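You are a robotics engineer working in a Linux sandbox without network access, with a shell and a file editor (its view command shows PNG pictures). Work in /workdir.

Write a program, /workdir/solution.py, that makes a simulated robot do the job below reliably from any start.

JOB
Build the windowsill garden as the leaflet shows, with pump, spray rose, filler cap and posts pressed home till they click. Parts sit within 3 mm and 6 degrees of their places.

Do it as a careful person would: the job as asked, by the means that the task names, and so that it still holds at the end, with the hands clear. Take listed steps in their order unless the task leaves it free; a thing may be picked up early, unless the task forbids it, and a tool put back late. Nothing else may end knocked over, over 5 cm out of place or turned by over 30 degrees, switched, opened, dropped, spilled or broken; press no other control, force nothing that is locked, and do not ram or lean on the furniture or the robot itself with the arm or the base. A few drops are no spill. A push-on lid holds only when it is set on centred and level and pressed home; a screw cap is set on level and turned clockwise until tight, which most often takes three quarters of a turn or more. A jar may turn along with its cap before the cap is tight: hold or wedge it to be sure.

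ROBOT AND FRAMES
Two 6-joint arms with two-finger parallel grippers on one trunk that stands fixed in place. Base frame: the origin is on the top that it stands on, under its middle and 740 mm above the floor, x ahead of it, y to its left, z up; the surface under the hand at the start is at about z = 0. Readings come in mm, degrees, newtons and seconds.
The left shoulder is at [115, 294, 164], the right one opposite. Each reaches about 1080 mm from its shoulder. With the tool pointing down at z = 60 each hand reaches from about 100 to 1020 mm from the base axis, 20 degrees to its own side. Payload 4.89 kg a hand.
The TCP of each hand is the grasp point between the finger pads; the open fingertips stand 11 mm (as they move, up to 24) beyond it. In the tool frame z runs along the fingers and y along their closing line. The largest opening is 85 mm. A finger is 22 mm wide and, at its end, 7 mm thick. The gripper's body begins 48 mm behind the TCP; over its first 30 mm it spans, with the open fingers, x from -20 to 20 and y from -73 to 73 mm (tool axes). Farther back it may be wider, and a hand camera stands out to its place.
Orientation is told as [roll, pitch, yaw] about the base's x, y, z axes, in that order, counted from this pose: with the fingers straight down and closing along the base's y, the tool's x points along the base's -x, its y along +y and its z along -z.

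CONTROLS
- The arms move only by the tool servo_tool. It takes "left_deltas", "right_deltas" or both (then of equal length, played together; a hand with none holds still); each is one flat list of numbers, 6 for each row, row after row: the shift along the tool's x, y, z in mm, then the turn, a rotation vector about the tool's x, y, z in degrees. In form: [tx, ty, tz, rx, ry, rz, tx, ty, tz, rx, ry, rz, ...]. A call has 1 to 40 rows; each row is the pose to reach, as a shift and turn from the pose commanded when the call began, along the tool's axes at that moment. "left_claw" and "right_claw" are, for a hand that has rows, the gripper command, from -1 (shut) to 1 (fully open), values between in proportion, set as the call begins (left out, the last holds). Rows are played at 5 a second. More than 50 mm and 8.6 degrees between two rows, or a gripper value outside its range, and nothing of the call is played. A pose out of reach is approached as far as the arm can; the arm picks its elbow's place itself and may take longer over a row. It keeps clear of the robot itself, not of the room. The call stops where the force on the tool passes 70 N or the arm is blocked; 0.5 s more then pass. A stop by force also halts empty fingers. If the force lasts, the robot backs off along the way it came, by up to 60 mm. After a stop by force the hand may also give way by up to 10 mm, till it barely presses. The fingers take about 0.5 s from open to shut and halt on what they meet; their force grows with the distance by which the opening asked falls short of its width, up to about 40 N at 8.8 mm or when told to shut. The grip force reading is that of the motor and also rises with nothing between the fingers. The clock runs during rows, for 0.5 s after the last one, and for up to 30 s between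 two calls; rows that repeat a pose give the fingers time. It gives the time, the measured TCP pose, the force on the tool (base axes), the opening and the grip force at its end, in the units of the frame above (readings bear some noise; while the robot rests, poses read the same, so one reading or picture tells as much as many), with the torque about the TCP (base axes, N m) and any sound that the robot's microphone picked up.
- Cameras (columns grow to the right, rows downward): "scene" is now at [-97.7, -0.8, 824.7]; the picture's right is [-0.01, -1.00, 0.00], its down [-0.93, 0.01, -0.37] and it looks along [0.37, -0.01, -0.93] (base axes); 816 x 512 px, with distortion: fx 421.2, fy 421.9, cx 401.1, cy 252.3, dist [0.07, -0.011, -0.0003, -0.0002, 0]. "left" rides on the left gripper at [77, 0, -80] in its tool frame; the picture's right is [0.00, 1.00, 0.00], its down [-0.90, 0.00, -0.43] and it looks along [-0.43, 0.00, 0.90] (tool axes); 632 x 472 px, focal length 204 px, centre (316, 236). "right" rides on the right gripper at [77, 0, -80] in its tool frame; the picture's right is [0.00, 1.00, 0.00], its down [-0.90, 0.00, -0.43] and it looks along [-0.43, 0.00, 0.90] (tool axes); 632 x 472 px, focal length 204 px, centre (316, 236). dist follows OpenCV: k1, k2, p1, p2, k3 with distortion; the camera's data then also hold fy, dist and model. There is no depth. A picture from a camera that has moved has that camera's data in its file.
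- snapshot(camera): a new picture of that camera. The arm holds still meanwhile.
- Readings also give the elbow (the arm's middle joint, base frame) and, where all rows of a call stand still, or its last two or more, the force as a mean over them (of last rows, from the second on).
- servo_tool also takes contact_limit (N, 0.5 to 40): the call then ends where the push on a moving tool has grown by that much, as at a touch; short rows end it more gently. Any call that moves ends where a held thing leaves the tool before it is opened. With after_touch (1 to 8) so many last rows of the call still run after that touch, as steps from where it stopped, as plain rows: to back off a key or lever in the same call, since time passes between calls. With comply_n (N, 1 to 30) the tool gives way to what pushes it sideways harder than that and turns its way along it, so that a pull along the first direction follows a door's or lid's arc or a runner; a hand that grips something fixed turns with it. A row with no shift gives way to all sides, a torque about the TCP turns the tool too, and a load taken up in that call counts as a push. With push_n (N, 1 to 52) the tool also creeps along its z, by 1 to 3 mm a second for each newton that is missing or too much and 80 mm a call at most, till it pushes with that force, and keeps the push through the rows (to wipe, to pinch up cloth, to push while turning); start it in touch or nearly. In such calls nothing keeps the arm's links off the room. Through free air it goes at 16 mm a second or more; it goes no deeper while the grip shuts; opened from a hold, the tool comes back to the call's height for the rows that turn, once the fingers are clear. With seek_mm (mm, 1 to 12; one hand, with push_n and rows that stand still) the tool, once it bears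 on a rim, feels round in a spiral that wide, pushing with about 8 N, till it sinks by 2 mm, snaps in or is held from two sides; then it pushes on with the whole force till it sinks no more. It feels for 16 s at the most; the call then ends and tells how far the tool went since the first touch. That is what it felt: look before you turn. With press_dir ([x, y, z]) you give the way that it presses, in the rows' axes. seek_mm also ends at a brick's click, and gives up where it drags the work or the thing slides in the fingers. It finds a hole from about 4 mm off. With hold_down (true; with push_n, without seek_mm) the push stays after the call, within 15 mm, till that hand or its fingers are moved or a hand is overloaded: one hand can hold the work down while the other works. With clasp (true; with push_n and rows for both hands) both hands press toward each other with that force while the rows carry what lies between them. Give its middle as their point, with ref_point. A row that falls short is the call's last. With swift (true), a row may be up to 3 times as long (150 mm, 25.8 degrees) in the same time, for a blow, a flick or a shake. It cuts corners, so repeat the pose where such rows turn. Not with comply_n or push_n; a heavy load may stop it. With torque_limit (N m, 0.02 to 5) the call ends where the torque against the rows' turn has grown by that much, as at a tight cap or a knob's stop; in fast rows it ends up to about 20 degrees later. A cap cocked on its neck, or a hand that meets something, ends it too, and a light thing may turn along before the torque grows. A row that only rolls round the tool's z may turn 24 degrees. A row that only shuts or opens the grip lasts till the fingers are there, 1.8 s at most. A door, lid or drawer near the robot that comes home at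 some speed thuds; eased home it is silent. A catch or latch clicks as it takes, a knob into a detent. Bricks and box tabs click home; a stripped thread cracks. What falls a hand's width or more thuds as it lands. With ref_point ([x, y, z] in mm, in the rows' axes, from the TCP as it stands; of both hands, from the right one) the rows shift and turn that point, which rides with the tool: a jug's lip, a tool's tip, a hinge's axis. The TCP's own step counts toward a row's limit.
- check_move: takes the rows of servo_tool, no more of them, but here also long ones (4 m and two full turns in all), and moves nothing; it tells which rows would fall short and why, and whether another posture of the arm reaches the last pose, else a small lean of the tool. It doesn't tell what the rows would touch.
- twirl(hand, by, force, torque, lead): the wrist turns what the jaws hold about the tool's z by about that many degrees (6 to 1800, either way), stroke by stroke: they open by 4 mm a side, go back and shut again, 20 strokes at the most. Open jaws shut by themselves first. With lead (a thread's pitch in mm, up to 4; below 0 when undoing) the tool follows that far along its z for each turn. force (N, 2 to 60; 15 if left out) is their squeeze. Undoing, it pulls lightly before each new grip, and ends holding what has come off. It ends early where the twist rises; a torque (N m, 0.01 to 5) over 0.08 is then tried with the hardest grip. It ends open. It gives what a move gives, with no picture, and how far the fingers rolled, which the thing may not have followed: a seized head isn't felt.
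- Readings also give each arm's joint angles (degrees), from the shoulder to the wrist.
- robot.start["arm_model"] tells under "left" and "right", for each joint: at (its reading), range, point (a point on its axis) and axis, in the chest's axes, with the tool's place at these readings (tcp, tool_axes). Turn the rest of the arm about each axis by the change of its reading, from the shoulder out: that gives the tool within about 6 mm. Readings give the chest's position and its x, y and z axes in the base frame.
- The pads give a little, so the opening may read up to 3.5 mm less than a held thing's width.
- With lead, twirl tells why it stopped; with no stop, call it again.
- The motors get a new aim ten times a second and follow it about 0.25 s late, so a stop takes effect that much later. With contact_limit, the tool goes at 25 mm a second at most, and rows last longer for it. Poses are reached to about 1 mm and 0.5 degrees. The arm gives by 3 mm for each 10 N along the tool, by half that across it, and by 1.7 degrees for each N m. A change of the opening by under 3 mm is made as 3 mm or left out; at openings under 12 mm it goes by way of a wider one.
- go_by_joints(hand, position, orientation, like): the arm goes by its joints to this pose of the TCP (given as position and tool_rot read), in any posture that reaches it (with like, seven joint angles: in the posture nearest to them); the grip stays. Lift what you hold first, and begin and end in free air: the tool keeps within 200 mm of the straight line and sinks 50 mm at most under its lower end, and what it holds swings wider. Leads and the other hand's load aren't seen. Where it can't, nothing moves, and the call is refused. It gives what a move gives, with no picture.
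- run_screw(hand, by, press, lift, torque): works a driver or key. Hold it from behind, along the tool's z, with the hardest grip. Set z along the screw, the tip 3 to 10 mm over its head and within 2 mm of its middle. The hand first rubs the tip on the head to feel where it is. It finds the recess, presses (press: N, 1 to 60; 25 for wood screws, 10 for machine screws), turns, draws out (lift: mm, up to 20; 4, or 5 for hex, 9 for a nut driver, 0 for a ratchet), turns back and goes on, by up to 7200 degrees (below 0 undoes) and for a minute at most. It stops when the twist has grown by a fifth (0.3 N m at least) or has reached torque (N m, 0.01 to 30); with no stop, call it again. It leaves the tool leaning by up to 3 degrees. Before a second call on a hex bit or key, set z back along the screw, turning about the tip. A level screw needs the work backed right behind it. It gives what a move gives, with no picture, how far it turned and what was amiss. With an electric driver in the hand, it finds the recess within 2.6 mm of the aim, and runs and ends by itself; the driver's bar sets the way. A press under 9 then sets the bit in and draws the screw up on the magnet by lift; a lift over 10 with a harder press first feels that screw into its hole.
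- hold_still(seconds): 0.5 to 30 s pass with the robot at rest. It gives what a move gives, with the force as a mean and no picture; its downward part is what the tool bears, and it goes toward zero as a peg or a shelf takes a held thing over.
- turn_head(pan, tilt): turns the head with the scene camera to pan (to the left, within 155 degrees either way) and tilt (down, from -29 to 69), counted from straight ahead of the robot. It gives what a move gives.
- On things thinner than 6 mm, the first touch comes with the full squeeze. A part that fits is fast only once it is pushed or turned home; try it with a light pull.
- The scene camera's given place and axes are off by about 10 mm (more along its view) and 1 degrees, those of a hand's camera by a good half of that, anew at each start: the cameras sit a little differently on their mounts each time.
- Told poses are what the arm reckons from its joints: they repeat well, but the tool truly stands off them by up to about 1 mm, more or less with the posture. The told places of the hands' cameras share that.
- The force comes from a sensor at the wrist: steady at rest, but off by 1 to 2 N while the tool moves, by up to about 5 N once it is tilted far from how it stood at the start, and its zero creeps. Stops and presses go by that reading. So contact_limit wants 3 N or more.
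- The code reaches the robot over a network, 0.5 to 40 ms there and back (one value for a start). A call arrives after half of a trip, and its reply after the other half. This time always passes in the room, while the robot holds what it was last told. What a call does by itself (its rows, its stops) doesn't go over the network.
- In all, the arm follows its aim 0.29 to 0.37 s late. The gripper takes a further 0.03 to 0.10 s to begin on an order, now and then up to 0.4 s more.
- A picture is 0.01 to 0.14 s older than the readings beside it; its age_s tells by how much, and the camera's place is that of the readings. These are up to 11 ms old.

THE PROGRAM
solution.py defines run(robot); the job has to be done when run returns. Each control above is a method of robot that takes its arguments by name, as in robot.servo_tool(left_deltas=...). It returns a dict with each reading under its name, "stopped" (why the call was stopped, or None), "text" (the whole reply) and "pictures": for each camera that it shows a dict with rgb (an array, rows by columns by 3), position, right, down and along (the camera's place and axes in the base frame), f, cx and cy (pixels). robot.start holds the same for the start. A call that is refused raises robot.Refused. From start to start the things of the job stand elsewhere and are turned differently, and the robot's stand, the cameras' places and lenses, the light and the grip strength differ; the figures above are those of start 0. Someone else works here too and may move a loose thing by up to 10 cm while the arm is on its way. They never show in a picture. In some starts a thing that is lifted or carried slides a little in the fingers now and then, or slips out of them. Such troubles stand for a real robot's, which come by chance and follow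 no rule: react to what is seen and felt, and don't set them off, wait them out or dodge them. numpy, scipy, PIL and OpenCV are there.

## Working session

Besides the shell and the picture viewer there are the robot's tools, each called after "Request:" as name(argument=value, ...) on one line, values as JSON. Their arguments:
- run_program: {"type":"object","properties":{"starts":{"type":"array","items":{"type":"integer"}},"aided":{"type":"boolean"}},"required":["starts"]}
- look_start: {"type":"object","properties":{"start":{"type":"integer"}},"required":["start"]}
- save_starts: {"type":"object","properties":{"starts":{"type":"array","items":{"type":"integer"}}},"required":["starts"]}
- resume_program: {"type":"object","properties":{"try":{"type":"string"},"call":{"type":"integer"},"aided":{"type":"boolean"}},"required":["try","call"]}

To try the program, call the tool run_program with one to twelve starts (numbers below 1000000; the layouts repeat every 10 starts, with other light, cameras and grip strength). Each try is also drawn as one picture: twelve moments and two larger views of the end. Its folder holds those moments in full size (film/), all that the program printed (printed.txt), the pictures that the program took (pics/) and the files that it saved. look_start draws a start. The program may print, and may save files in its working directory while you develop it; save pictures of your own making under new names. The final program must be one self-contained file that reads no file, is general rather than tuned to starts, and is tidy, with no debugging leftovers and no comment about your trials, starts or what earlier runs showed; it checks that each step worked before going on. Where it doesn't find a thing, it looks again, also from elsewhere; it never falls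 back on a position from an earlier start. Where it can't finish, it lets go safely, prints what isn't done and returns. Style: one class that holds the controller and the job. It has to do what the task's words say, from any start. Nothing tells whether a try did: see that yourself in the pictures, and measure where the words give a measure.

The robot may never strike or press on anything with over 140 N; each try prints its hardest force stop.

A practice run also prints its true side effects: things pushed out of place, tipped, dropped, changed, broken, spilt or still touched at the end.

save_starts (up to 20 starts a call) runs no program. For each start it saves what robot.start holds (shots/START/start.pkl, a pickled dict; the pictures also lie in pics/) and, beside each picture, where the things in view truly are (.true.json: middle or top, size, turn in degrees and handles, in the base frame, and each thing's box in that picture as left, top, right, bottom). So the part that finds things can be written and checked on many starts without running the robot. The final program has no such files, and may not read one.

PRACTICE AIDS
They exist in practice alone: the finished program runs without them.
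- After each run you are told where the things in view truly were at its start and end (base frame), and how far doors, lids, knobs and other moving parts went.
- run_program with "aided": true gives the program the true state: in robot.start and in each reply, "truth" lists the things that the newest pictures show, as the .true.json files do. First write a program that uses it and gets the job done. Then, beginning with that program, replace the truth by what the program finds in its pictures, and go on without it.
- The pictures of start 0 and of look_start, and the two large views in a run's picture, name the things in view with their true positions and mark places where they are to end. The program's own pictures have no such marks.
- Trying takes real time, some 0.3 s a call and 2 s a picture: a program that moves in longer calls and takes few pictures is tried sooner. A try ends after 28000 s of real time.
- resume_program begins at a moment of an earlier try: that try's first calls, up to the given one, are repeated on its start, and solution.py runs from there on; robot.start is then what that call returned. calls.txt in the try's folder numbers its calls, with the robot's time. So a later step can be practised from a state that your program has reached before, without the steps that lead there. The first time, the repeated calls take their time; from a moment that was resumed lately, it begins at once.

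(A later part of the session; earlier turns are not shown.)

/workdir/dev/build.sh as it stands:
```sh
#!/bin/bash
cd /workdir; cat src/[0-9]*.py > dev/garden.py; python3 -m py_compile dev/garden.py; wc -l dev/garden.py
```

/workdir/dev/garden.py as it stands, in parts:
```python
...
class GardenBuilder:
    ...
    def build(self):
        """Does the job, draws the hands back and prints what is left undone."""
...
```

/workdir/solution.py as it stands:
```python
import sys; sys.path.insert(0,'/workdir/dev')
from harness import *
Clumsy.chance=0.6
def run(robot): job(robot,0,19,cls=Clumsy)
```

```bash
cd /workdir; cat src/55_survey.py src/60_grasp.py
```

```text
    # ------------------------------------------------------------------ looking around

    def look_at(self, point, distance, hands=HANDS, ignored=()):
        """Takes a picture of a point from a side that it has not been seen from; None if there is no way to."""
        earlier = np.array([self.camera(view)[:3, 3] - point for view in self.views] + [1e4 * UP])
        earlier = earlier[norm(earlier) < 1.6 * distance]
        choices = []
        for hand in hands:
            yaw, pitch, stretch = (axis.ravel() for axis in np.meshgrid(np.arange(0, 360, 20), [-45, -20, 0, 20],
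                                                                        [1.0, 1.3, 1.7]))
            poses = turn('z', yaw) @ turn('y', pitch) @ DOWNWARD
            sights = poses[:, :3, :3] @ SIGHT
            eyes = point - sights * (distance * stretch)[:, None]
            poses[:, :3, 3] = eyes - poses[:, :3, :3] @ CAMERA
            joints = self.postures(hand, poses)
            for k in np.flatnonzero(np.isfinite(joints).all(1)):
                sameness = (-earlier @ sights[k] / norm(earlier)).max(initial=0.6)
                choices.append((np.abs((joints[k] - self.joints(hand)) * JOINT_WEIGHT).max() / 80 + 4 * stretch[k]
                                + abs(pitch[k] + 15) / 40 + 8 * sameness + (not self.parked(self.other(hand))),
                                hand, poses[k], joints[k], eyes[k]))
        blocks, solids, tries = self.obstacles(), self.solids(*ignored), 6
        for _, hand, pose, joints, eye in sorted(choices, key=lambda choice: choice[0])[:200]:
            if (distance_to_blocks(np.linspace(point, eye, 40)[3:], solids).min() > 3
                    and self.clearance(hand, joints, blocks, floor=PART_HEIGHT)[0] > TRAVEL_MARGIN + 5):
                if self.make_way(hand) and self.travel(hand, pose):
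                    return self.snap(hand)
                tries -= 1
                if not tries:
                    break
        return None

    def overview(self, turned):
        """Pictures all round from high up, with each hand in turn."""
        for hand in HANDS:
            self.park(self.other(hand))
            side = self.mirror(hand)
            for x, yaw, pitch in ((480, -75, 0), (480, 0, -22), (480, 80, 0), (400, 140, 8)):
                pose = shift(x, -150 - 2 * turned, 470) @ turn('z', yaw + turned) @ turn('y', pitch) @ DOWNWARD
                self.travel(hand, side @ pose @ side)
                self.snap(hand)

    def find_workplace(self):
        """Finds tank, deck, table and leaflet in the pictures so far, and sets the cameras right by them."""
        views, self.things, self.table = self.views, [], None
        self.mount = {hand: np.eye(4) for hand in HANDS}
        for kind in ('tank', 'deck'):
            self.add(kind, self.search(views, SHAPES[kind], shift(450, -50), (350, 560, 90), 16, 6, 4)[0])
        if min(self.calibrate(views, self.things, (8, 6, 4, 3, 2, 1.5)).values()) < 0.55:
            return False
        self.tank = self.things[0]
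        # The tank stands toward the back of the table.
        poses = np.array([self.search(views, SHAPES['table'], self.tank.pose @ turn('z', flip) @ shift(y=-130),
                                      (120, 100, 10), 15, 2, 4)[0] for flip in (0, 180)])
        self.table = self.add('table', poses[self.rate(views, poses, SHAPES['table'].marks, 2).argmax()])
        self.add('leaflet', self.search(views, SHAPES['leaflet'], self.table.pose @ shift(0, 200), (520, 200, 24),
                                        16, 6, 4)[0])
        self.calibrate(views, self.things, (4, 3, 2, 1.5))
        self.balance(views, self.table)
        return True

    def find_large(self, kind):
        """Finds a long thing that lies on the table, looking from elsewhere as long as the pictures leave a doubt."""
        form, self.sought = SHAPES[kind], []
        for _ in range(8):
            poses = self.search(self.views, form, self.table.pose, (620, 470, 90), 14, 6 if form.colour else 10, 4,
                                form.colour is not None)
            poses = [pose @ turn('z', flip) @ form.stances[-1] for pose in poses for flip in (0, 180)[:len(form.stances)]]
            seen = [(self.witnesses(self.views, pose, form), pose) for pose in poses]
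            pose, score = max([self.settle(views, pose, form, reaches=(6, 4, 3, 2, 1.5)) for views, pose in seen if views]
                              + [(None, 0)], key=lambda one: one[1])
            if score > SURE + 0.1:
                return self.add(kind, pose)
            middle = carry(pose, [form.middle])[0] if score > 0.45 else None
            if middle is None or any(norm(middle - other) < 100 for other in self.sought):
                middle = self.least_seen()
            self.sought.append(middle)
            self.look_at(middle, 350)
        return None

    def least_seen(self):
        """The middle of the free part of the table that the pictures so far show worst."""
        places = self.free_places(50, 15) + 20 * UP
        seen = sum(self.in_sight(view, places, self.screens(view)) * (300 / norm(places - self.camera(view)[:3, 3])) ** 3
                   for view in self.views) + sum(norm(places - point) < 150 for point in self.sought)
        want = (norm(places[:, None] - places) < 180) @ (1 / (0.15 + seen))
        return places[want.argmax()]

    def missing(self, kind):
        return len(self.all_of(kind)) < SHAPES[kind].count

    def find_small(self, places, kinds, fallen):
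        """Adds the missing parts that close pictures surely show, and gives the places of doubtful sightings.

        How a fallen part lies is believed only once it has been seen from three sides.
        """
        found, doubts = [], []
        for kind in filter(self.missing, kinds):
            stances = SHAPES[kind].stances[:2 if kind == 'dome' else None]
            stances = stances if fallen else stances[kind == 'pump':][:1]
            found += self.sightings(self.views, kind, places, stances)
            if fallen and self.sought and sum(self.shows(view, self.sought[-1]) for view in self.views) > 2:
                found += self.in_seats(self.views, kind)
                if all(score < SURE + 0.15 or name != kind for score, name, _ in found):
                    found += [one for one in self.leaning(self.views, kind, self.sought[-1]) if one[0] > 0.35]
        for score, kind, pose in sorted(found, key=lambda one: -one[0]):
            middle = carry(pose, [SHAPES[kind].middle])[0]
            others = doubts + [carry(thing.pose, [thing.form.middle])[0] for thing in self.all_of(kind)]
            if self.missing(kind) and all(norm(middle - other) > 25 for other in others):
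                if score > SURE and sum(self.shows(view, self.on_top(middle)) for view in self.views) > 2 * fallen:
                    self.add(kind, pose, fallen)
                elif len(doubts) < sum(SHAPES[kind].count - len(self.all_of(kind)) for kind in kinds):
                    doubts.append(middle)
        return doubts

    def hunt(self, kinds, fallen=False):
        """Looks at doubtful sightings and badly seen places until no part of these kinds is missing."""
        self.sought = []
        for _ in range(16):
            doubts = self.find_small(self.landing_places() if fallen else self.free_places(5, 6), kinds, fallen)
            if not any(map(self.missing, kinds)):
                break
            doubts += [carry(ghost.pose, [ghost.form.middle])[0] for ghost in self.ghosts if ghost.kind in kinds]
            doubts = [point for point in map(self.on_top, doubts)
                      if sum(norm(point - other) < 30 for other in self.sought) < 2 + fallen]
            known, doubts = len(self.views), doubts[:1] if fallen else doubts
            for point in sorted(doubts, key=lambda place: place[1]):
                if not any(self.shows(view, point, CLOSE - 30) for view in self.views[known:]):
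                    self.look_at(point, 190 if fallen else 230)
            self.sought += doubts or [self.least_seen()]
            if not doubts:
                self.look_at(self.sought[-1], 330)

    def orient(self, thing, evidence):
        """Turns a thing's pose by half a turn if the pictures speak more for that."""
        thing.pose = max((thing.pose, thing.pose @ turn('z', 180)), key=evidence)

    def orient_deck(self, deck):
        views = self.witnesses(self.views, deck.pose, deck.form, deck)
        self.orient(deck, lambda pose: self.support([self.match_edges(view, pose, DECK_FITTINGS, 1.5) for view in views]))

    def find_posts(self, holder, least=0.0):
        """Adds the missing posts that stand in the holder."""
        form = SHAPES['post']
        poses = [holder.pose @ shift(x, 0, 32 - POST_FOOT) for x in (-50, 0, 50)]
        fits = [self.settle(views, pose, form, reaches=(2, 1.5)) for pose in poses
                for views in [self.witnesses(self.views, pose, form)] if views]
        for pose, score in sorted(fits, key=lambda one: -one[1]):
            if self.missing('post') and score > least and all(norm(pose - post.pose).max() > 20 for post in self.all_of('post')):
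                self.add('post', pose)

    def seek(self, kind):
        """Looks for what is missing of a kind, first where it last was."""
        self.views = []
        if kind in SMALL_PARTS:
            return self.hunt([kind], True)
        for ghost in self.ghosts:
            for _ in range(2 * (ghost.kind == kind)):
                self.look_at(carry(ghost.pose, [ghost.form.middle])[0], 300)
        if kind == 'post':
            for holder in self.all_of('holder'):
                views = self.witnesses(self.views, holder.pose, holder.form, holder)
                if views and not self.confirm(holder, views, SURE + 0.1):
                    for post in self.all_of('post'):
                        if post.seat is None and tilt_of(post.pose) < 8:
                            self.lose(post)
            holder = self.find_large('holder') if self.missing('holder') else self.all_of('holder')[0]
            if holder:
                self.find_posts(holder, SURE - 0.08)
        if self.missing(kind) and self.find_large(kind) and kind == 'deck':
            self.look_at(self.things[-1].pose[:3, 3] + 15 * UP, 220, ignored=self.things[-1:])
            self.orient_deck(self.things[-1])

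    def seek_garden(self):
        """Finds the garden again, should it have been moved."""
        base, self.views = self.base(), []
        seated = [thing for thing in self.things if thing.seat is not None]
        for _ in range(3):
            self.look_at(base.pose[:3, 3] + 50 * UP, 380, ignored=seated)
        poses = self.search(self.views, base.form, base.pose, (130, 130, 48), 12, 6, 4)
        fits = [(base.pose, 0.5)]
        for pose in poses:
            self.move_garden(pose)
            fits.append(self.fit(self.views, pose, base.form, (6, 6, 0, 0, 0, 4), (6, 4, 3, 2, 1.5), [base]))
        self.move_garden(max(fits, key=lambda one: one[1])[0])

    def survey(self):
        """Finds everything on the table and calibrates the hand cameras on tank and deck."""
        for hand in HANDS:
            self.rise(hand)
        for turned in (0, 30, -30):
            self.overview(turned)
            if self.find_workplace():
                break
        else:
            return False
        deck, holder = self.all_of('deck')[0], self.find_large('holder')
        if holder is None:
            return False
        self.find_posts(holder)
        for hand in HANDS[::-1]:
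            for thing, height, count in ((self.tank, 50, 4), (deck, 15, 1)):
                for _ in range(count):
                    self.look_at(thing.pose[:3, 3] + height * UP, 220, [hand], [thing])
        self.orient(self.tank, lambda pose: sum(self.fill(view, pose, self.tank.form)[0] for view in self.views
                                                if carry(inverse(pose), [self.camera(view)[:3, 3]])[0, 1] < -120))
        self.orient_deck(deck)
        self.calibrate(self.views, [self.tank, deck, holder], (3, 2, 1.5, 1.5))
        self.tank.seat = np.eye(4)
        self.find_large('bar')
        self.hunt(SMALL_PARTS)
        return True

    # ------------------------------------------------------------------ choosing grasps

    @staticmethod
    def grasps(thing):
        """The ways to take a thing as it rests: its pose in the hand, the width, and the tool poses that give both."""
        pose, found = thing.pose, []
        ground = carry(pose, thing.form.skin)[:, 2].min()
        for rank, (width, x, z, depth, axis) in enumerate(GRIPS[thing.kind]):
            if axis is not None and abs(pose[2, axis]) > 0.3:
                continue
            middle = carry(pose, [[x, 0, z]])[0]
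            standing = axis is None and abs(pose[2, 2]) > 0.999
            closing = pose[:3, axis] if axis is not None else pose[:3, 1] if standing else np.cross(UP, pose[:3, 2])
            for turned in range(0, 360, 360 if standing else 30 if axis is None and abs(pose[2, 2]) > 0.97 else 180):
                yaw = np.degrees(np.arctan2(closing[1], closing[0])) - 90 + turned
                for pitch in (0, 15, -15, 30, -30, 42, -42, 52, -52, 62, -62):
                    sunk = depth * np.cos(np.radians(pitch)) + 11 * abs(np.sin(np.radians(pitch))) + 2.5 + ground - middle[2]
                    if sunk > depth + 3:
                        continue
                    tool = (shift(*middle + max(sunk, 0) * UP) @ turn('z', yaw) @ turn('y', pitch) @ DOWNWARD
                            @ shift(z=depth - fingertip(width)))
                    spins = np.arange(0, 360, 15) if standing else np.zeros(1)
                    held = inverse(tool) @ pose
                    seats = x == 0 and abs(held[1, 2]) < 0.03 and -held[2, 2] > np.cos(np.radians(SEAT_TILT.get(thing.kind, 2)))
                    found.append(SimpleNamespace(held=held, width=width, seats=seats, cost=1.2 * rank + max(sunk, 0) / 4,
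                                                 tools=shift(*middle) @ turn('z', spins) @ shift(*-middle) @ tool))
        return found

    def effort(self, hand, tools, opening, blocks, beside):
        """How awkward each tool pose is to come down to; infinite where that can't be done."""
        costs = np.full(len(tools), np.inf)
        tilts = np.degrees(np.arccos(np.clip(-tools[:, 2, 2], -1, 1)))
        joints = [self.postures(hand, shift(z=height) @ tools) for height in (0, 30, 60, HOVER)]
        kept = np.flatnonzero(np.isfinite(joints).all((0, 2)) & (tilts < 66))
        gaps = np.full(len(tools), np.inf)
        for level, margin in zip(joints, (1.0, 2.0, 3.0, 5.0)):
            if len(kept):
                gap = self.clearance(hand, level[kept], blocks, opening, floor=-20.0, beside=beside)
                gaps[kept] = np.minimum(gaps[kept], gap)
                kept = kept[gap > margin]
        if len(kept):
            room = np.minimum(joints[0] - JOINT_LOW, JOINT_HIGH - joints[0])[kept].min(1)
            low = self.clearance(hand, joints[0][kept], MAST, opening, beside=beside) < 1.0
            body = self.clearance(hand, joints[0][kept], MAST, opening, floor=-np.inf, beside=beside)
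            costs[kept] = np.where(low, np.inf, tilts[kept] / 12 + 16 / (gaps[kept] + 1) + 10 / (room + 4)
                                   + 30 / (body + 4) + np.abs(joints[0][kept, 5]) / 300
                                   + np.maximum(joints[0][kept, 0] - 70, 0) / 8)
        return costs

    def spots(self, thing, stance):
        """Poses at free places near the tank in which a thing can be set down for a new grip, with their costs."""
        stance = shift(*-carry(stance, [thing.form.middle])[0, :2], -carry(stance, thing.form.skin)[:, 2].min()) @ stance
        size = norm(carry(stance, thing.form.skin)[:, :2]).max()
        places, blocks = self.free_places(40, 20, thing), self.obstacles(thing)
        room = distance_to_blocks(places + 20 * UP, blocks).min(1) - size
        headroom = distance_to_blocks(places + 130 * UP, blocks).min(1)
        rim = (TABLE - np.abs(carry(inverse(self.table.pose), places)[:, :2])).min(1) - size
        cost = (norm(places - self.tank.pose[:3, 3]) / 300 + 3 * (norm(places - thing.pose[:3, 3]) < 60)
                + ([80, 100, 250] / np.maximum(np.c_[room - 15, headroom, rim], 1)).sum(1))
        chosen = []
        for index in cost.argsort():
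            if len(chosen) < 14 and (norm(places[chosen] - places[index]) > 100).all():
                chosen.append(index)
        chosen, yaws = (axis.ravel() for axis in np.meshgrid(chosen, np.arange(SPOT_TURNS) * 360 / SPOT_TURNS))
        ends = flat_poses(*places[chosen, :2].T, yaws) @ stance
        blocked = distance_to_blocks(carry(ends, thing.form.skin), blocks).min(axis=(1, 2)) < 25
        return SimpleNamespace(seated=False, ends=ends, costs=np.where(blocked, np.inf, RELAY + cost[chosen] - cost.min()))

    def destinations(self, thing, seat):
        """Sets of poses that a thing may be put in, with their costs: its seat, then the steps that lead there."""
        goal = None
        if seat is not None:
            ends = seat @ turn('z', np.arange(0, 360, SYMMETRY.get(thing.kind, 15)))
            goal = SimpleNamespace(seated=True, ends=ends, costs=np.zeros(len(ends)))
            yield goal
        stances = [np.eye(4)] * (thing.kind != 'post')
        if thing.pose[2, 2] < 0.8:
            stances.append(thing.pose if thing.pose[2, 2] > -0.8 else thing.form.stances[1])
        for stance in stances:
            step = self.spots(thing, stance)
            onward = self.onward(thing, step.ends, goal) if goal else np.zeros(len(step.ends))
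            if thing.form.round and stance[2, 2] == 1:
                onward = np.tile(onward.reshape(SPOT_TURNS, -1).min(0), SPOT_TURNS)
            goal, step.costs = step, step.costs + onward
            yield goal

    def putting(self, grasp, hand, goal, blocks, beside):
        """What it costs to put a thing that is held in this way into each pose of a set."""
        if goal.seated and not grasp.seats:
            return np.full(len(goal.ends), np.inf)
        return goal.costs + self.effort(hand, goal.ends @ inverse(grasp.held), grasp.width + RELEASE, blocks, beside)

    def onward(self, thing, starts, goal):
        """For each of some resting poses, what it costs to take a thing from there to a set of poses."""
        costs, blocks = np.full(len(starts), goal.costs.min() + 40), self.obstacles(thing)
        for grasp, hand in product(self.grasps(SimpleNamespace(kind=thing.kind, form=thing.form, pose=starts[0])), HANDS):
            put = self.putting(grasp, hand, goal, blocks, PARKED).min()
            if np.isfinite(put):
                picks = self.effort(hand, starts @ inverse(grasp.held), grasp.width + PLAY, blocks, PARKED)
                costs = np.minimum(costs, grasp.cost + picks + put)
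        return costs

    def choose(self, thing, seat, setbacks):
        """The best way to bring a thing to its seat or a step nearer to that; None if there is none.

        Setbacks blur the costs, so that a way that has failed is not chosen again and again.
        """
        blocks, best = self.obstacles(thing), SimpleNamespace(cost=np.inf)
        for goal in self.destinations(thing, seat):
            for beside, grasp, hand in product(PARKINGS, self.grasps(thing), HANDS):
                start = grasp.cost + 3 * (beside is not PARKINGS[0]) + 0.5 * (not self.parked(self.other(hand)))
                start += self.random.uniform(0, setbacks)
                if start + goal.costs.min() + np.degrees(np.arccos(-grasp.tools[0, 2, 2])) / 12 + 1 > best.cost:
                    continue
                picks = start + self.effort(hand, grasp.tools, grasp.width + PLAY, blocks, beside)
                picks += self.random.uniform(0, setbacks, len(picks))
                if picks.min() + goal.costs.min() + 1 < best.cost:
                    puts = self.putting(grasp, hand, goal, blocks, beside)
                    puts += self.random.uniform(0, setbacks, len(puts))
                    if picks.min() + puts.min() < best.cost:
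                        best = SimpleNamespace(cost=picks.min() + puts.min(), hand=hand, beside=beside,
                                               seated=goal.seated, tool=grasp.tools[picks.argmin()], held=grasp.held,
                                               width=grasp.width, end=goal.ends[puts.argmin()], setbacks=setbacks)
            if best.cost < 2 * RELAY + 4:
                break
        return best if np.isfinite(best.cost) else None
```

```bash
cd /workdir; cat src/70_handle.py
```

```text
    # ------------------------------------------------------------------ taking and placing

    def look(self, hand):
        """A picture for the work at hand; older ones are dropped, as things may have moved since."""
        self.views = self.views[-2:]
        return self.snap(hand)

    def confirm(self, thing, views, least=PRESENT):
        """Fits a loose thing to fresh pictures, and counts it as lost if they don't show it."""
        pose, score = self.settle(views, thing.pose, thing.form, thing)
        if score < least:
            self.lose(thing)
            return False
        thing.pose = pose
        return True

    def check_around(self, view, target):
        """Makes sure of the small parts near a place, and looks for those that have gone missing."""
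        for thing in list(self.things):
            if (thing.kind in SMALL_PARTS and thing.seat is None and thing is not self.carried
                    and 1 < norm(thing.pose[:2, 3] - target[:2]) < 150 and self.witnesses([view], thing.pose, thing.form, thing)):
                self.confirm(thing, [view])
        if self.ghosts:
            places = self.free_places(5, 6)
            self.find_small(places[norm(places[:, :2] - target[:2]) < 220], SMALL_PARTS, False)

    def take(self, thing, plan):
        """Grips and lifts a thing; False if it is not where the plan has it."""
        hand, opening, to_tool = plan.hand, plan.width + PLAY, inverse(thing.pose) @ plan.tool
        if not (self.make_way(hand, plan.beside) and self.travel(hand, shift(z=plan.hover) @ plan.tool)):
            return False
        self.set_opening(hand, opening)
        self.views = []
        above = self.look(hand)
        self.check_around(above, thing.pose[:3, 3])
        if not self.confirm(thing, [above]):
            return False
        tool = thing.pose @ to_tool
        if np.isinf(self.effort(hand, tool[None], opening, self.obstacles(thing), plan.beside)[0]):
            return False
        self.glide(hand, shift(z=HOVER - 10) @ tool)
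        if not self.glide(hand, tool, 5, contact_limit=4) and self.confirm(thing, [above, self.look(hand)],
                                                                           0.52 - 0.03 * plan.setbacks):
            plan.start, tool = thing.pose, thing.pose @ to_tool
            self.glide(hand, tool, 2)
            self.set_opening(hand, plan.width - SQUEEZE.get(thing.kind, 10))
            if self.holds(plan):
                self.note_grip(thing, plan, self.look(hand))
                self.carried = thing
            else:
                self.set_opening(hand, opening)
                self.lose(thing)
        self.glide(hand, shift(z=12) @ self.aim[hand], 4)
        self.glide(hand, shift(z=HOVER) @ tool, 15)
        return self.carried is not None

    def holds(self, plan):
        return self.state[plan.hand + '_gripper_force'] > 3 and abs(self.opening(plan.hand) - plan.width) < 3.5

    def note_grip(self, thing, plan, view):
        """Measures how a part sits in the fingers that have just closed on it, and keeps how it looks there."""
        spread = 0.6, 0.3, 0, 0, 0, 0.4
        thing.pose = self.fit([view], view.tool @ plan.held, thing.form, spread, (3, 1.5), [thing], self.pads(view))[0]
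        plan.held, plan.seen = inverse(view.tool) @ thing.pose, self.trace(view, thing)

    @staticmethod
    def pads(view):
        """The level frame between the fingertips whose y is their closing line."""
        x, y, z = carry(view.tool, [[0, 0, fingertip(view.opening) - 6]])[0]
        return flat_poses(x, y, np.degrees(np.arctan2(-view.tool[0, 1], view.tool[1, 1])), z)

    def check_grip(self, thing, plan, view):
        """Makes sure that a part is still held, and measures how far it has sunk or swung between the fingers."""
        if not self.holds(plan):
            raise InterruptedError('the hand is empty')
        thing.pose, pads, screens = view.tool @ plan.held, self.pads(view), self.screens(view, thing)

        def support(pose):
            return self.support([self.match_edges(view, pose, plan.seen, 1.5, screens)])

        # Only on a long, level part does the camera tell a swing from a slide.
        swing = 2.0 * (thing.kind in LONG_PARTS)
        guesses = [pads @ shift(z=-sunk) @ turn('y', angle) @ inverse(pads) @ thing.pose
                   for sunk in range(0, 15, 2) for angle in np.arange(-5 * swing, 5 * swing + 1)]
        slid, better = max((self.fit([view], pose, plan.seen, (0.3, 0.2, 2, 0, swing, 0.3), (3, 2, 1.5), [thing], pads)
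                            for pose in sorted(guesses, key=support)[-3:]), key=lambda one: one[1])
        moved = np.abs(carry(thing.pose, thing.form.skin) - carry(slid, thing.form.skin))[:, 2].max()
        if moved > 2 and better > support(thing.pose) + 0.1 + 0.008 * min(moved, 15):
            thing.pose, plan.held = slid, inverse(view.tool) @ slid

    def register(self, view):
        """Sets the garden where this arm reckons it by a picture; False if the picture doesn't show it there."""
        base = self.base()
        grounded = shift(z=-self.tank.pose[2, 3]) @ base.pose
        pose, support = self.fit([view], grounded, base.form, (2, 2, 1, 0, 0, 1), (4, 2.5, 1.5), [base])
        if support > 0.45:
            self.move_garden(pose)
        return support > 0.45

    def preview(self, thing, plan):
        """Measures the seat of a long part with the empty hand, from the same place above it as the part will be."""
        hand, place, tool = plan.hand, inverse(self.tank.pose) @ plan.end, plan.end @ inverse(plan.held)
        if not (self.make_way(hand, plan.beside) and self.travel(hand, shift(z=plan.hover) @ tool)):
            return False
        self.set_opening(hand, plan.width + PLAY)
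        view = self.look(hand)
        if not self.register(view):
            self.seek_garden()
            return False
        plan.end = self.tank.pose @ place
        if thing.kind == 'bar':
            plan.end = self.fit([view], plan.end, POST_TOPS, (1, 1, 0, 0, 0, 0.2), (2.5, 1.5), self.all_of('post'))[0]
        return True

    def line_up(self, thing, plan):
        """Takes a fresh picture of a held part and the garden; None if the garden is not where it was."""
        view, place = self.look(plan.hand), inverse(self.tank.pose) @ plan.end
        self.check_grip(thing, plan, view)
        if thing.kind not in LONG_PARTS and not self.register(view):
            return None
        plan.end = self.tank.pose @ place
        return view

    def find_seat(self, view, host, seat):
        """Where a picture shows a seat, going by the edges of its host around it."""
        form, local = SimpleNamespace(**vars(host.form)), inverse(host.seat) @ seat
        form.edges = form.edges[norm(form.edges[:, :2] - local[:2, 3]) < 30]
        return self.fit([view], host.pose, form, (0.7, 0.7, 0, 0, 0, 0), (3, 1.5), [host])[0] @ local

    def carry_to(self, thing, plan):
        """Brings a held thing over the place it is to go."""
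        load = np.c_[carry(plan.held, thing.form.skin), np.full(len(thing.form.skin), 2.0)]
        hovers = np.array([shift(z=height) @ plan.end @ inverse(plan.held) for height in range(25, 200, 5)])
        joints = self.postures(plan.hand, hovers)
        hovers, joints = hovers[np.isfinite(joints).all(1)], joints[np.isfinite(joints).all(1)]
        if not len(hovers):
            return False
        gaps = self.clearance(plan.hand, joints, self.obstacles(), plan.width, load, PART_HEIGHT, plan.beside)
        return self.travel(plan.hand, hovers[np.minimum(gaps, TRAVEL_MARGIN + 2).argmax()], load)

    def lower(self, hand, tool, rim):
        """Lowers the hand toward a pose, slowly at the height of a rim and at the end; tells how high it bears."""
        start = (self.aim[hand] - tool)[2, 3]
        heights = np.r_[start:rim + 4:-4.0, rim + 3:rim - 3:-1.0, rim - 3:3:-3.0, min(3, rim - 3):-BEYOND:-1.0]
        self.glide(hand, shift(z=start) @ tool, 3)
        self.play(hand, [shift(z=height) @ tool for height in heights[heights <= start]], contact_limit=4)
        if self.state['stopped'] and self.load(hand)[2] < 2.5:
            self.glide(hand, shift(z=-2.2) @ self.aim[hand], 1.5)
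        return (self.tool(hand) - tool)[2, 3]

    def press(self, hand, force, lowest):
        """Pushes down in short steps till something snaps in, or that force or height is reached."""
        for _ in range(20):
            if self.snapped() or self.load(hand)[2] > force or self.tool(hand)[2, 3] < lowest:
                break
            if self.glide(hand, shift(z=-2) @ self.aim[hand], 1.1):
                break

    def snapped(self):
        return 'snap' in self.heard or 'click' in self.heard

    def let_go(self, thing, plan):
        hand = plan.hand
        self.glide(hand, shift(z=max((self.tool(hand) - self.aim[hand])[2, 3] - 0.5, 0)) @ self.aim[hand], 3)
        thing.pose, self.carried = self.tool(hand) @ plan.held, None
        self.set_opening(hand, plan.width + RELEASE)
        self.glide(hand, shift(z=20) @ self.aim[hand], 7)
        self.glide(hand, shift(z=HOVER - 35) @ self.aim[hand])

    def set_down(self, thing, plan, anyway=False):
        """Sets a held thing down for a new grip, unless something is seen to be in the way."""
        view = self.look(plan.hand)
        self.check_around(view, plan.end[:3, 3])
        self.check_grip(thing, plan, view)
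        tool = plan.end @ inverse(plan.held)
        if anyway or distance_to_blocks(carry(plan.end, thing.form.skin), self.solids(thing)).min() > 15:
            self.lower(plan.hand, tool, 8)
            self.let_go(thing, plan)
            thing.pose = shift(*(thing.pose - plan.end)[:2, 3]) @ plan.end
        return self.carried is None

    def put_back(self, thing, plan):
        """Sets a held thing down where it was taken from, else at a free place, else right below the hand."""
        self.glide(plan.hand, shift(z=ENTRY[thing.kind][0] + 20) @ self.aim[plan.hand], 8)
        goal = self.spots(thing, thing.form.stances[1] if thing.kind == 'post' else plan.start)
        goal.ends, goal.costs = np.r_[[plan.start], goal.ends], np.r_[0, goal.costs]
        costs = self.putting(plan, plan.hand, goal, self.obstacles(), plan.beside)
        for index in costs.argsort()[:3]:
            plan.end = goal.ends[index]
            if np.isfinite(costs[index]) and self.carry_to(thing, plan):
                break
        else:
            here = self.tool(plan.hand) @ plan.held
            plan.end = shift(z=-carry(here, thing.form.skin)[:, 2].min()) @ here
        self.set_down(thing, plan, True)

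    def push_on(self, hand, thing, force):
        """Pushes on a part's top with the fingers shut; tells how high above that top they bear."""
        top = carry(thing.pose, [thing.form.blocks[:, 7].max() * UP])[0]
        tools = shift(*top) @ turn('z', heading(self.aim[hand]) + np.arange(0, 360, 15)) @ DOWNWARD @ shift(z=-fingertip(0))
        costs = self.effort(hand, tools, 0, self.obstacles(thing), self.joints(self.other(hand)))
        tool = tools[(costs + norm(tools[:, :3, 0] - self.aim[hand][:3, 0])).argmin()]
        self.set_opening(hand, 0)
        if np.isinf(costs.min()) or not self.travel(hand, shift(z=70) @ tool):
            return np.inf
        before, view = thing.pose, self.look(hand)
        if not (self.confirm(thing, [view]) if thing.seat is None else self.register(view)):
            return np.inf
        tool = thing.pose @ inverse(before) @ tool
        height = self.lower(hand, tool, 5)
        if height < 9:
            self.press(hand, force, tool[2, 3] - BEYOND)
        self.glide(hand, shift(z=max(height, 0) + 10) @ tool, 5)
        self.glide(hand, shift(z=70) @ tool)
        return height

    def lid_on_top(self, dome, plan):
        """Feels which way up a dome stands that has fallen, as its clear lid can't be seen."""
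        height = self.push_on(plan.hand, dome, 0) if self.make_way(plan.hand, plan.beside) else np.inf
        dome.fallen = np.isinf(height) and plan.setbacks < 3
        if height < 1.5 - BEYOND:
            dome.pose = dome.pose @ dome.form.stances[2]
        return 1.5 - BEYOND < height < BEYOND

    def verify(self, thing, plan, height):
        """Whether pictures show a part down in its seat, and in the middle of it; it was let go that much higher."""
        views = [self.look(plan.hand)]
        self.register(views[0])
        for _ in range(3):
            fits = [self.fit(views, shift(z=z) @ thing.pose, thing.form, (0.7, 0.7, 0.5, 0, 0, 0), (2.5, 1.5), [thing])
                    for z in np.arange(0, max(height, 1), 4)]
            thing.pose, support = max(fits, key=lambda one: one[1] + 0.1 * (one is fits[0]))
            if support > PRESENT:
                aside = norm((thing.pose - self.tank.pose @ thing.seat)[:2, 3]) * (thing.kind in LOOSE_FITS)
                return thing.pose is fits[0][0] and aside < 2.0 + 0.3 * plan.setbacks
            thing.pose, views = fits[0][0], [self.look_at(self.on_top(thing.pose[:3, 3]), 220) or views[0]]
        self.lose(thing)
        return False

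    def catches(self, hand, tool):
        """Lowers a long part to a pose just past a rim; tells whether an end of it bears there."""
        torque = np.array(self.state[hand + '_ft_torque'])
        self.glide(hand, shift(z=(self.aim[hand] - tool)[2, 3]) @ tool, 3)
        self.glide(hand, tool, 1.5)
        self.call('hold_still', seconds=0.5)
        return self.load(hand)[2] > 4 or norm((self.state[hand + '_ft_torque'] - torque)[:2]) > 0.3

    def insert(self, thing, plan, host, seat):
        """Lines a held part up with its seat and lowers it in; where it lands on a rim, it is tried a little aside."""
        hand, long, (entry, slack) = plan.hand, thing.kind in LONG_PARTS, ENTRY[thing.kind]
        self.heard = ''
        for index, (x, y) in enumerate(PROBES[:1] * 2 + PROBES):
            view = self.line_up(thing, plan)
            if view is None:
                return False
            if index < 2 and not long and host is not self.base():
                plan.end = self.find_seat(view, host, seat)
                if thing.kind in LOOSE_FITS:
                    plan.end[:2, 3] = (plan.end + self.tank.pose @ seat)[:2, 3] / 2
            tool = plan.end @ inverse(plan.held)
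            tool = shift(*(x * tool[:3, 0] + y * tool[:3, 1])[:2]) @ tool
            if index < 2:
                self.glide(hand, shift(z=entry + (25, 7)[index]) @ tool, 5, contact_limit=5)
                continue
            height = entry if long and self.catches(hand, shift(z=entry - 4) @ tool) else self.lower(hand, tool, entry)
            if 1 - BEYOND < height < slack:
                break
            self.glide(hand, shift(z=max(entry, height) + 6) @ tool, 4)
        else:
            return False
        if thing.kind in CLICKING:
            self.press(hand, 28, tool[2, 3] - 2.5)
        self.let_go(thing, plan)
        thing.seat, thing.pose = seat, plan.end
        if thing.kind in CLICKING and not self.snapped():
            self.push_on(hand, thing, 52)
        if not (self.snapped() if thing.kind in CLICKING else self.verify(thing, plan, height)):
            thing.seat = None
        return thing.seat is not None

    def recover(self, hand):
        """After a part has left the fingers: counts it as lost below the hand, and lifts the hand clear."""
        thing, self.carried = self.carried, None
        thing.pose = shift(*self.tool(hand)[:2, 3]) @ turn('z', heading(thing.pose))
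        self.lose(thing)
        self.glide(hand, shift(z=max(170 - self.tool(hand)[2, 3], 30)) @ self.aim[hand])
        self.set_opening(hand, FULL_OPENING)
        self.views = []

    def options(self, kind, seat, setbacks):
        """Plans, each with its thing, that take a part toward its seat or else move something out of the way."""
        loose = [thing for thing in self.things if thing.kind in GRIPS and thing.seat is None]
        blocking = [thing for thing in loose
                    if distance_to_blocks(carry(thing.pose, thing.form.skin), self.blocks_of(kind, seat)).min() < 8]
        wanted = blocking or [thing for thing in loose if thing.kind == kind]
        plans = [(self.choose(thing, seat if thing.kind == kind else None, setbacks), thing) for thing in wanted]
        if wanted and not any(plan for plan, _ in plans):
            places = np.array([thing.pose[:2, 3] for thing in wanted] + [seat[:2, 3]])
            plans = [(self.choose(thing, None, setbacks), thing) for thing in loose
                     if thing.kind in SMALL_PARTS and norm(places - thing.pose[:2, 3]).min() < 110]
        return [(plan, thing) for plan, thing in plans if plan]

    def attempt(self, thing, plan, host):
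        """Carries a plan out, and leaves the hand empty; tells whether all went as planned."""
        seat = inverse(self.tank.pose) @ plan.end
        # From higher up the camera sees both ends of the bar.
        plan.hover = HOVER + 45 * (plan.seated and thing.kind == 'bar')
        if plan.seated and thing.kind == 'dome' and thing.fallen and not self.lid_on_top(thing, plan):
            return False
        if plan.seated and thing.kind in LONG_PARTS and not self.preview(thing, plan) or not self.take(thing, plan):
            return False
        arrived = self.carry_to(thing, plan)
        if arrived and (self.insert(thing, plan, host, seat) if plan.seated else self.set_down(thing, plan)):
            return True
        if self.carried:
            self.put_back(thing, plan)
            if arrived and plan.seated:
                self.seek_garden()
        return False

    def install(self, kind, host_kind, place):
        """One step of the leaflet; tells whether it was done."""
        setbacks = 0
        for _ in range(18):
            if self.missing(kind):
                self.seek(kind)
            seat = self.tank.pose @ shift(*place)
            host = min((thing for thing in self.all_of(host_kind) if thing.seat is not None),
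                       key=lambda thing: norm(thing.pose[:3, 3] - seat[:3, 3]))
            plan, thing = min(self.options(kind, seat, setbacks), key=lambda option: option[0].cost, default=(None, None))
            try:
                setbacks += 3 if plan is None else not self.attempt(thing, plan, host)
            except InterruptedError:
                self.recover(plan.hand)
            if thing and thing.seat is not None:
                return True
            if setbacks > 8:
                break
        return False

    def build(self):
        """Does the job, draws the hands back and prints what is left undone."""
        steps = list(STEPS)
        try:
            if self.survey():
                while steps and self.install(*steps[0]):
                    del steps[0]
            for hand in HANDS:
                self.park(hand)
        except self.robot.Refused as refusal:
            print('The robot refused a move:', refusal)
        print('Not done: ' + ', '.join(step[0] for step in steps) if steps else 'The garden is built.')
```

```bash
cd /workdir; cat dev/harness.py; cat > dev/final.sh <<'EOF'
#!/bin/bash
cd /workdir; dev/build.sh; cp dev/garden.py solution.py; printf '\n\ndef run(robot):\n    GardenBuilder(robot).build()\n' >> solution.py; python3 -m py_compile solution.py
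EOF
chmod +x dev/final.sh; dev/final.sh; tail -20 solution.py; df -h /workdir | tail -1
```

```text
import sys, os; sys.path.insert(0,'/workdir/dev')
os.environ.setdefault('OMP_NUM_THREADS','1'); os.environ.setdefault('OPENBLAS_NUM_THREADS','1')
import pickle, time, resource
from garden import *
import garden as G
cv2.setNumThreads(1)
class Counter:
    """counts robot calls and remembers the newest truth"""
    def __init__(s,robot): s._r=robot; s.n=0; s.truth=None; s.start=robot.start; s.Refused=robot.Refused; s.f=open('replies.txt','w')
    def __getattr__(s,name):
        f=getattr(s._r,name)
        def call(**k):
            s.n+=1; r=f(**k); s.truth=r.get('truth',s.truth)
            if name not in('snapshot',): print('#',s.n,name,{a:(b if not a.endswith('deltas') else (len(b)//6,b[-6:])) for a,b in k.items()},'\n',r.get('text'),file=s.f,flush=True)
            return r
        return call
class Rec(GardenBuilder):
    def __init__(s,robot):
        super().__init__(Counter(robot)); s.nviews=0; s.t0=time.time(); s.tag=''; s.logf=open('log.txt','w'); s.vf=open('views.seq','wb')
    def log(s,*a):
        print(f"[{s.robot.n} t{s.state['time']:.0f}]",*[np.round(x,2) if isinstance(x,(float,np.floating,np.ndarray)) else x for x in a],file=s.logf,flush=True)
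    def snap(s,hand):
        v=super().snap(hand); v.truth=s.robot.truth; v.tag=s.tag; v.time=s.state['time']; v.index=s.nviews; v.call=s.robot.n; s.nviews+=1
        d=dict(vars(v)); d['maps']={}; d['rgb']=None; d['things']=[(t.kind,t.pose.copy()) for t in s.things]; d['mount']=dict(s.mount); pickle.dump(d,s.vf); s.vf.flush(); return v
    def dump(s,name='state.pkl'):
        pickle.dump(dict(mount=s.mount,tone=s.table_tone,things=[{k:v for k,v in vars(t).items() if k!='form'} for t in s.things],call=s.robot.n,state={k:v for k,v in s.state.items() if k!='pictures'}),open(name,'wb'))
    def restore(s,path):
        d=pickle.load(open(path,'rb')); restore(s,d)
    def usage(s):
        u=resource.getrusage(resource.RUSAGE_SELF); return f"sim {s.state['time']:.0f}s real {time.time()-s.t0:.0f}s cpu {u.ru_utime:.0f}s mem {u.ru_maxrss//1024}MB calls {s.robot.n} pics {s.nviews}"
def restore(s,d):
    s.mount=d['mount']; s.table_tone=d['tone']; s.things=[SimpleNamespace(form=SHAPES[t['kind']],**{'fallen':False,**t}) for t in d['things']]
    s.tank=s.all_of('tank')[0]; s.table=s.all_of('table')[0]
def short(x):
    if isinstance(x,SimpleNamespace):
        if hasattr(x,'kind'): return f"<{x.kind} {x.pose[:3,3].round(1)}>"
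        if hasattr(x,'rgb'): return f"v{getattr(x,'index','?')}"
        if hasattr(x,'held'): return f"[{x.hand} c{x.cost:.1f} {'seat' if x.seated else 'relay'} w{x.width} held{untwist(inverse(DOWNWARD)@x.held).round(1)} end{x.end[:3,3].round(0)}]"
        return 'ns'
    if isinstance(x,np.ndarray): return str(untwist(x).round(2)) if x.shape==(4,4) else (str(x.round(1)) if x.size<=6 else f'arr{x.shape}')
    if isinstance(x,(float,np.floating)): return f'{x:.2f}'
    if isinstance(x,(list,tuple)): return '('+' '.join(short(y) for y in x[:6])+')'
    return str(x)
def traced(name):
    f=getattr(GardenBuilder,name)
    def w(s,*a,**k):
        d=s.depth=getattr(s,'depth',0)+1; old=s.tag; s.tag=name
        r='RAISED'
        try: r=f(s,*a,**k)
        finally: s.depth=d-1; s.tag=old; s.log('  '*d+name,*[short(x) for x in a],'->',short(r))
        return r
    setattr(Rec,name,w)
np.set_printoptions(suppress=True,linewidth=200)
for n in ('install take confirm note_grip register carry_to set_down insert hunt find_small look_at lose find_large find_workplace press push_on lid_on_top leaning in_seats verify recover seek seek_garden put_back lower preview catches find_seat').split():
    if hasattr(GardenBuilder,n): traced(n)
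_fit=GardenBuilder.fit
def fit(s,views,pose,form,*a,**k):
    r=_fit(s,views,pose,form,*a,**k)
    if hasattr(form,'middle') and s.tag in('note_grip','register','insert','confirm','verify','find_seat','preview','seek_garden'):
        kind=[n for n in SHAPES if SHAPES[n] is form]; ax=a[3] if len(a)>3 else np.eye(4)
        d=ax[:3,:3].T@(carry(r[0],[form.middle])[0]-carry(pose,[form.middle])[0]); rot=ax[:3,:3].T@untwist(r[0]@inverse(pose))[3:]
        s.log('  '*(s.depth+1)+'fit',*kind,short(views),'moved',d,rot,'sup',r[1])
    return r
Rec.fit=fit
def check_grip(s,thing,plan,view):
    before=view.tool@plan.held; GardenBuilder.check_grip(s,thing,plan,view); f=thing.form
    dm=s.pads(view)[:3,:3].T@(carry(thing.pose,[f.middle])-carry(before,[f.middle]))[0]
    sup=[s.support([s.match_edges(view,p,plan.seen,1.5,s.screens(view,thing))]) for p in(before,thing.pose)]
    s.log('  '*(s.depth+1)+'check_grip',short(view),np.array(sup))
    if norm(dm)>0.01: s.log('NOTE slid',dm.round(1),round(norm(untwist(thing.pose@inverse(before))[3:]),1))
Rec.check_grip=check_grip
_play=GardenBuilder.play
def play(s,hand,poses,opening=None,**o):
    r=_play(s,hand,poses,opening,**o); e=s.tool(hand)[:3,3]-poses[-1][:3,3]
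    if r or o or opening is not None or norm(e)>1.5: s.log('  '*(getattr(s,'depth',0)+1)+'play',hand[0],len(poses),opening,o,'err',e,'F',s.load(hand),'gap',s.opening(hand),s.state[hand+'_gripper_force'],(r or '')[29:75] or r or '',s.state.get('heard') or '')
    return r
Rec.play=play
_attempt=GardenBuilder.attempt
def attempt(s,thing,plan,host):
    s.tries=getattr(s,'tries',0)+1
    if s.tries>s.most: raise RuntimeError('too many attempts')
    return _attempt(s,thing,plan,host)
Rec.attempt=attempt; Rec.most=7
_add=GardenBuilder.add
def add(s,kind,pose,fallen=False):
    if s.tank is not None and s.tank.seat is not None and (fallen or kind in('deck','bar','post')):
        m=carry(pose,[SHAPES[kind].middle])[0]; T=[t for v in s.views for t in getattr(v,'truth',None) or [] if kind in t['name'] and norm(t['centre']-m)<45]
        s.log('NOTE found',kind,m.round(),f'tilt{tilt_of(pose):.0f}',*[f"true{t['centre']}t{t['tilt']}" for t in T[-1:]])
    return _add(s,kind,pose,fallen)
Rec.add=add
class Clumsy(Rec):
    """fault injection: lets each step's part go once on its way"""
    most=9; kinds=SMALL_PARTS+('post',); chance=1.0
    def install(s,kind,*a):
        s.rng=getattr(s,'rng',None) or np.random.default_rng(int(time.time()*1000)%100000)
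        s.armed=kind in s.kinds and s.rng.random()<(s.chance if SHAPES[kind].count==4 else 1); return Rec.install(s,kind,*a)
    def play(s,hand,poses,opening=None,**o):
        if s.tag=='carry_to' and s.armed and s.carried:
            s.armed=False; k=s.rng.integers(0,len(poses)-1); w=s.opening(hand)
            if k: Rec.play(s,hand,poses[:k])
            Rec.play(s,hand,poses[k:k+3],min(w+8,85)); s.log('NOTE let fall at',carry(inverse(s.tank.pose),[s.tool(hand)[:3,3]])[0].round())
            raise InterruptedError('test')
        return Rec.play(s,hand,poses,opening,**o)
def job(robot,*a,**k):
    import traceback
    try: job_(robot,*a,**k)
    except Exception as e:
        traceback.print_exc(file=open('crash.txt','w')); print('CRASH',repr(e)[:150])
def job_(robot,first=0,last=99,resume=None,cls=Rec):
    g=cls(robot); fails=0
    if resume: g.restore(resume)
    else:
        ok=g.survey(); print('survey',ok,g.usage(),[k for k in SHAPES if g.missing(k)])
    for k,step in list(enumerate(STEPS))[first:last]:
        g.dump(f'state{k}.pkl'); g.log('STEP',k,*step); g.tries=0
        try: ok=g.install(*step)
        except RuntimeError: ok=False
        if not ok:
            print('FAILED step',k,step); g.log('NOTE FAILED')
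            if cls is Rec or step[0] in('pump','deck') or fails>1: break
            fails+=1; SHAPES[step[0]].count=len(g.all_of(step[0])); g.ghosts=[]
        for t in g.robot.truth or []:
            c=carry(inverse(g.tank.pose),[t['centre']])[0]
            if t['name'].split()[-1]==step[0] and norm(c[:2]-step[2][:2])<25: g.log('TRUTH',t['name'],c,t['foot_top_z'],'tilt',t['tilt'],'yaw',wrap(t['yaw']-heading(g.tank.pose)))
    for h in HANDS: g.park(h)
    g.dump(); print(g.usage())
1821 dev/garden.py
            if setbacks > 8:
                break
        return False

    def build(self):
        """Does the job, draws the hands back and prints what is left undone."""
        steps = list(STEPS)
        try:
            if self.survey():
                while steps and self.install(*steps[0]):
                    del steps[0]
            for hand in HANDS:
                self.park(hand)
        except self.robot.Refused as refusal:
            print('The robot refused a move:', refusal)
        print('Not done: ' + ', '.join(step[0] for step in steps) if steps else 'The garden is built.')


def run(robot):
    GardenBuilder(robot).build()
/dev/vda        252G  2.6G   79G   4% /
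```

Request:
run_program(starts=[50])

```text
start 50: the program ran to its end; ended at 1723 s after 905 calls; force stops 0; side effects: none; picture: runs/022_start50/film.png
truly, at the start (base frame, mm): planting deck middle [363.0, -183.0, 16.0], turned -127.0 degrees; slotted basket middle [300.0, 443.0, 23.0], turned -37.0 degrees; cress pod middle [511.0, 323.0, 32.0], turned 44.0 degrees; growing dome middle [233.0, 376.0, 22.0], turned 19.0 degrees; slotted basket middle [568.0, 579.0, 23.0], turned 11.0 degrees; cress pod middle [404.0, 333.0, 32.0], turned -10.0 degrees; growing dome middle [79.0, 174.0, 22.0], turned 120.0 degrees; slotted basket middle [589.0, 418.0, 23.0], turned 68.0 degrees; cress pod middle [178.0, 261.0, 32.0], turned 117.0 degrees; growing dome middle [72.0, 59.0, 22.0], turned -138.0 degrees; slotted basket middle [619.0, 327.0, 23.0], turned -3.0 degrees; cress pod middle [508.0, 205.0, 32.0], turned -52.0 degrees; growing dome middle [183.0, -126.0, 22.0], turned 21.0 degrees; dipstick middle [300.0, 268.0, 35.0], turned 13.0 degrees; lamp bar middle [-76.0, -142.0, 8.0], turned -48.0 degrees; small pump middle [484.0, 41.0, 16.0], turned -137.0 degrees
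truly, at the end (base frame, mm): planting deck middle [321.0, 92.0, 77.0], turned -139.0 degrees; slotted basket middle [269.0, 3.0, 62.0], turned -85.0 degrees; cress pod middle [375.0, 182.0, 74.0], turned 24.0 degrees; growing dome middle [269.0, 3.0, 95.0], turned 75.0 degrees; slotted basket middle [374.0, 182.0, 62.0], turned -38.0 degrees; cress pod middle [226.0, 53.0, 74.0], turned -74.0 degrees; growing dome middle [417.0, 132.0, 95.0], turned 100.0 degrees; slotted basket middle [226.0, 54.0, 62.0], turned 5.0 degrees; cress pod middle [268.0, 3.0, 74.0], turned 53.0 degrees; growing dome middle [226.0, 55.0, 95.0], turned -83.0 degrees; slotted basket middle [417.0, 132.0, 62.0], turned 22.0 degrees; cress pod middle [418.0, 131.0, 74.0], turned -87.0 degrees; growing dome middle [375.0, 182.0, 95.0], turned -12.0 degrees; dipstick middle [292.0, 125.0, 53.0], turned 9.0 degrees; lamp bar middle [322.0, 92.0, 180.0], turned -139.0 degrees; filler cap middle [350.0, 59.0, 83.0], turned 81.0 degrees
The garden is built.
```

View /workdir/runs/022_start50/film.png

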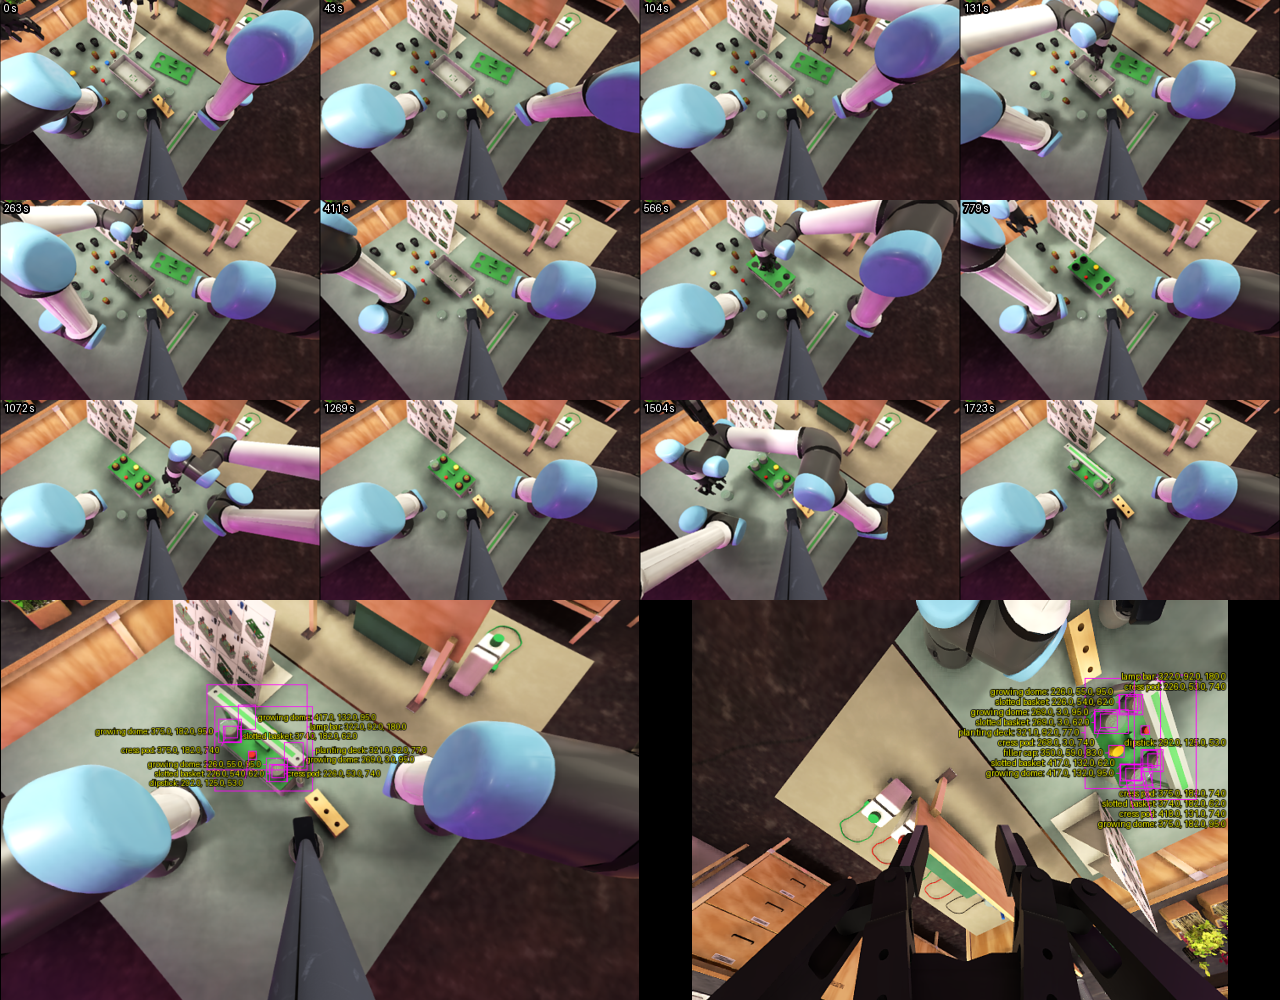

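```bash
cd /workdir; ls runs/022_start50 runs/022_start50/film; grep -c snap runs/022_start50/calls.txt; head -5 runs/022_start50/calls.txt; cp solution.py dev/solution_v22.py; cp -r src /tmp/src_v22
```

```text
runs/022_start50:
calls.txt
film
film.png
pics
printed.txt
solution.py

runs/022_start50/film:
00_0s.png
01_43s.png
02_104s.png
03_131s.png
04_263s.png
05_411s.png
06_566s.png
07_779s.png
08_1072s.png
09_1269s.png
10_1504s.png
11_1723s.png
194
1 1.4 s servo_tool
2 3.1 s servo_tool
3 4.2 s servo_tool
4 5.9 s servo_tool
5 9.3 s servo_tool
```

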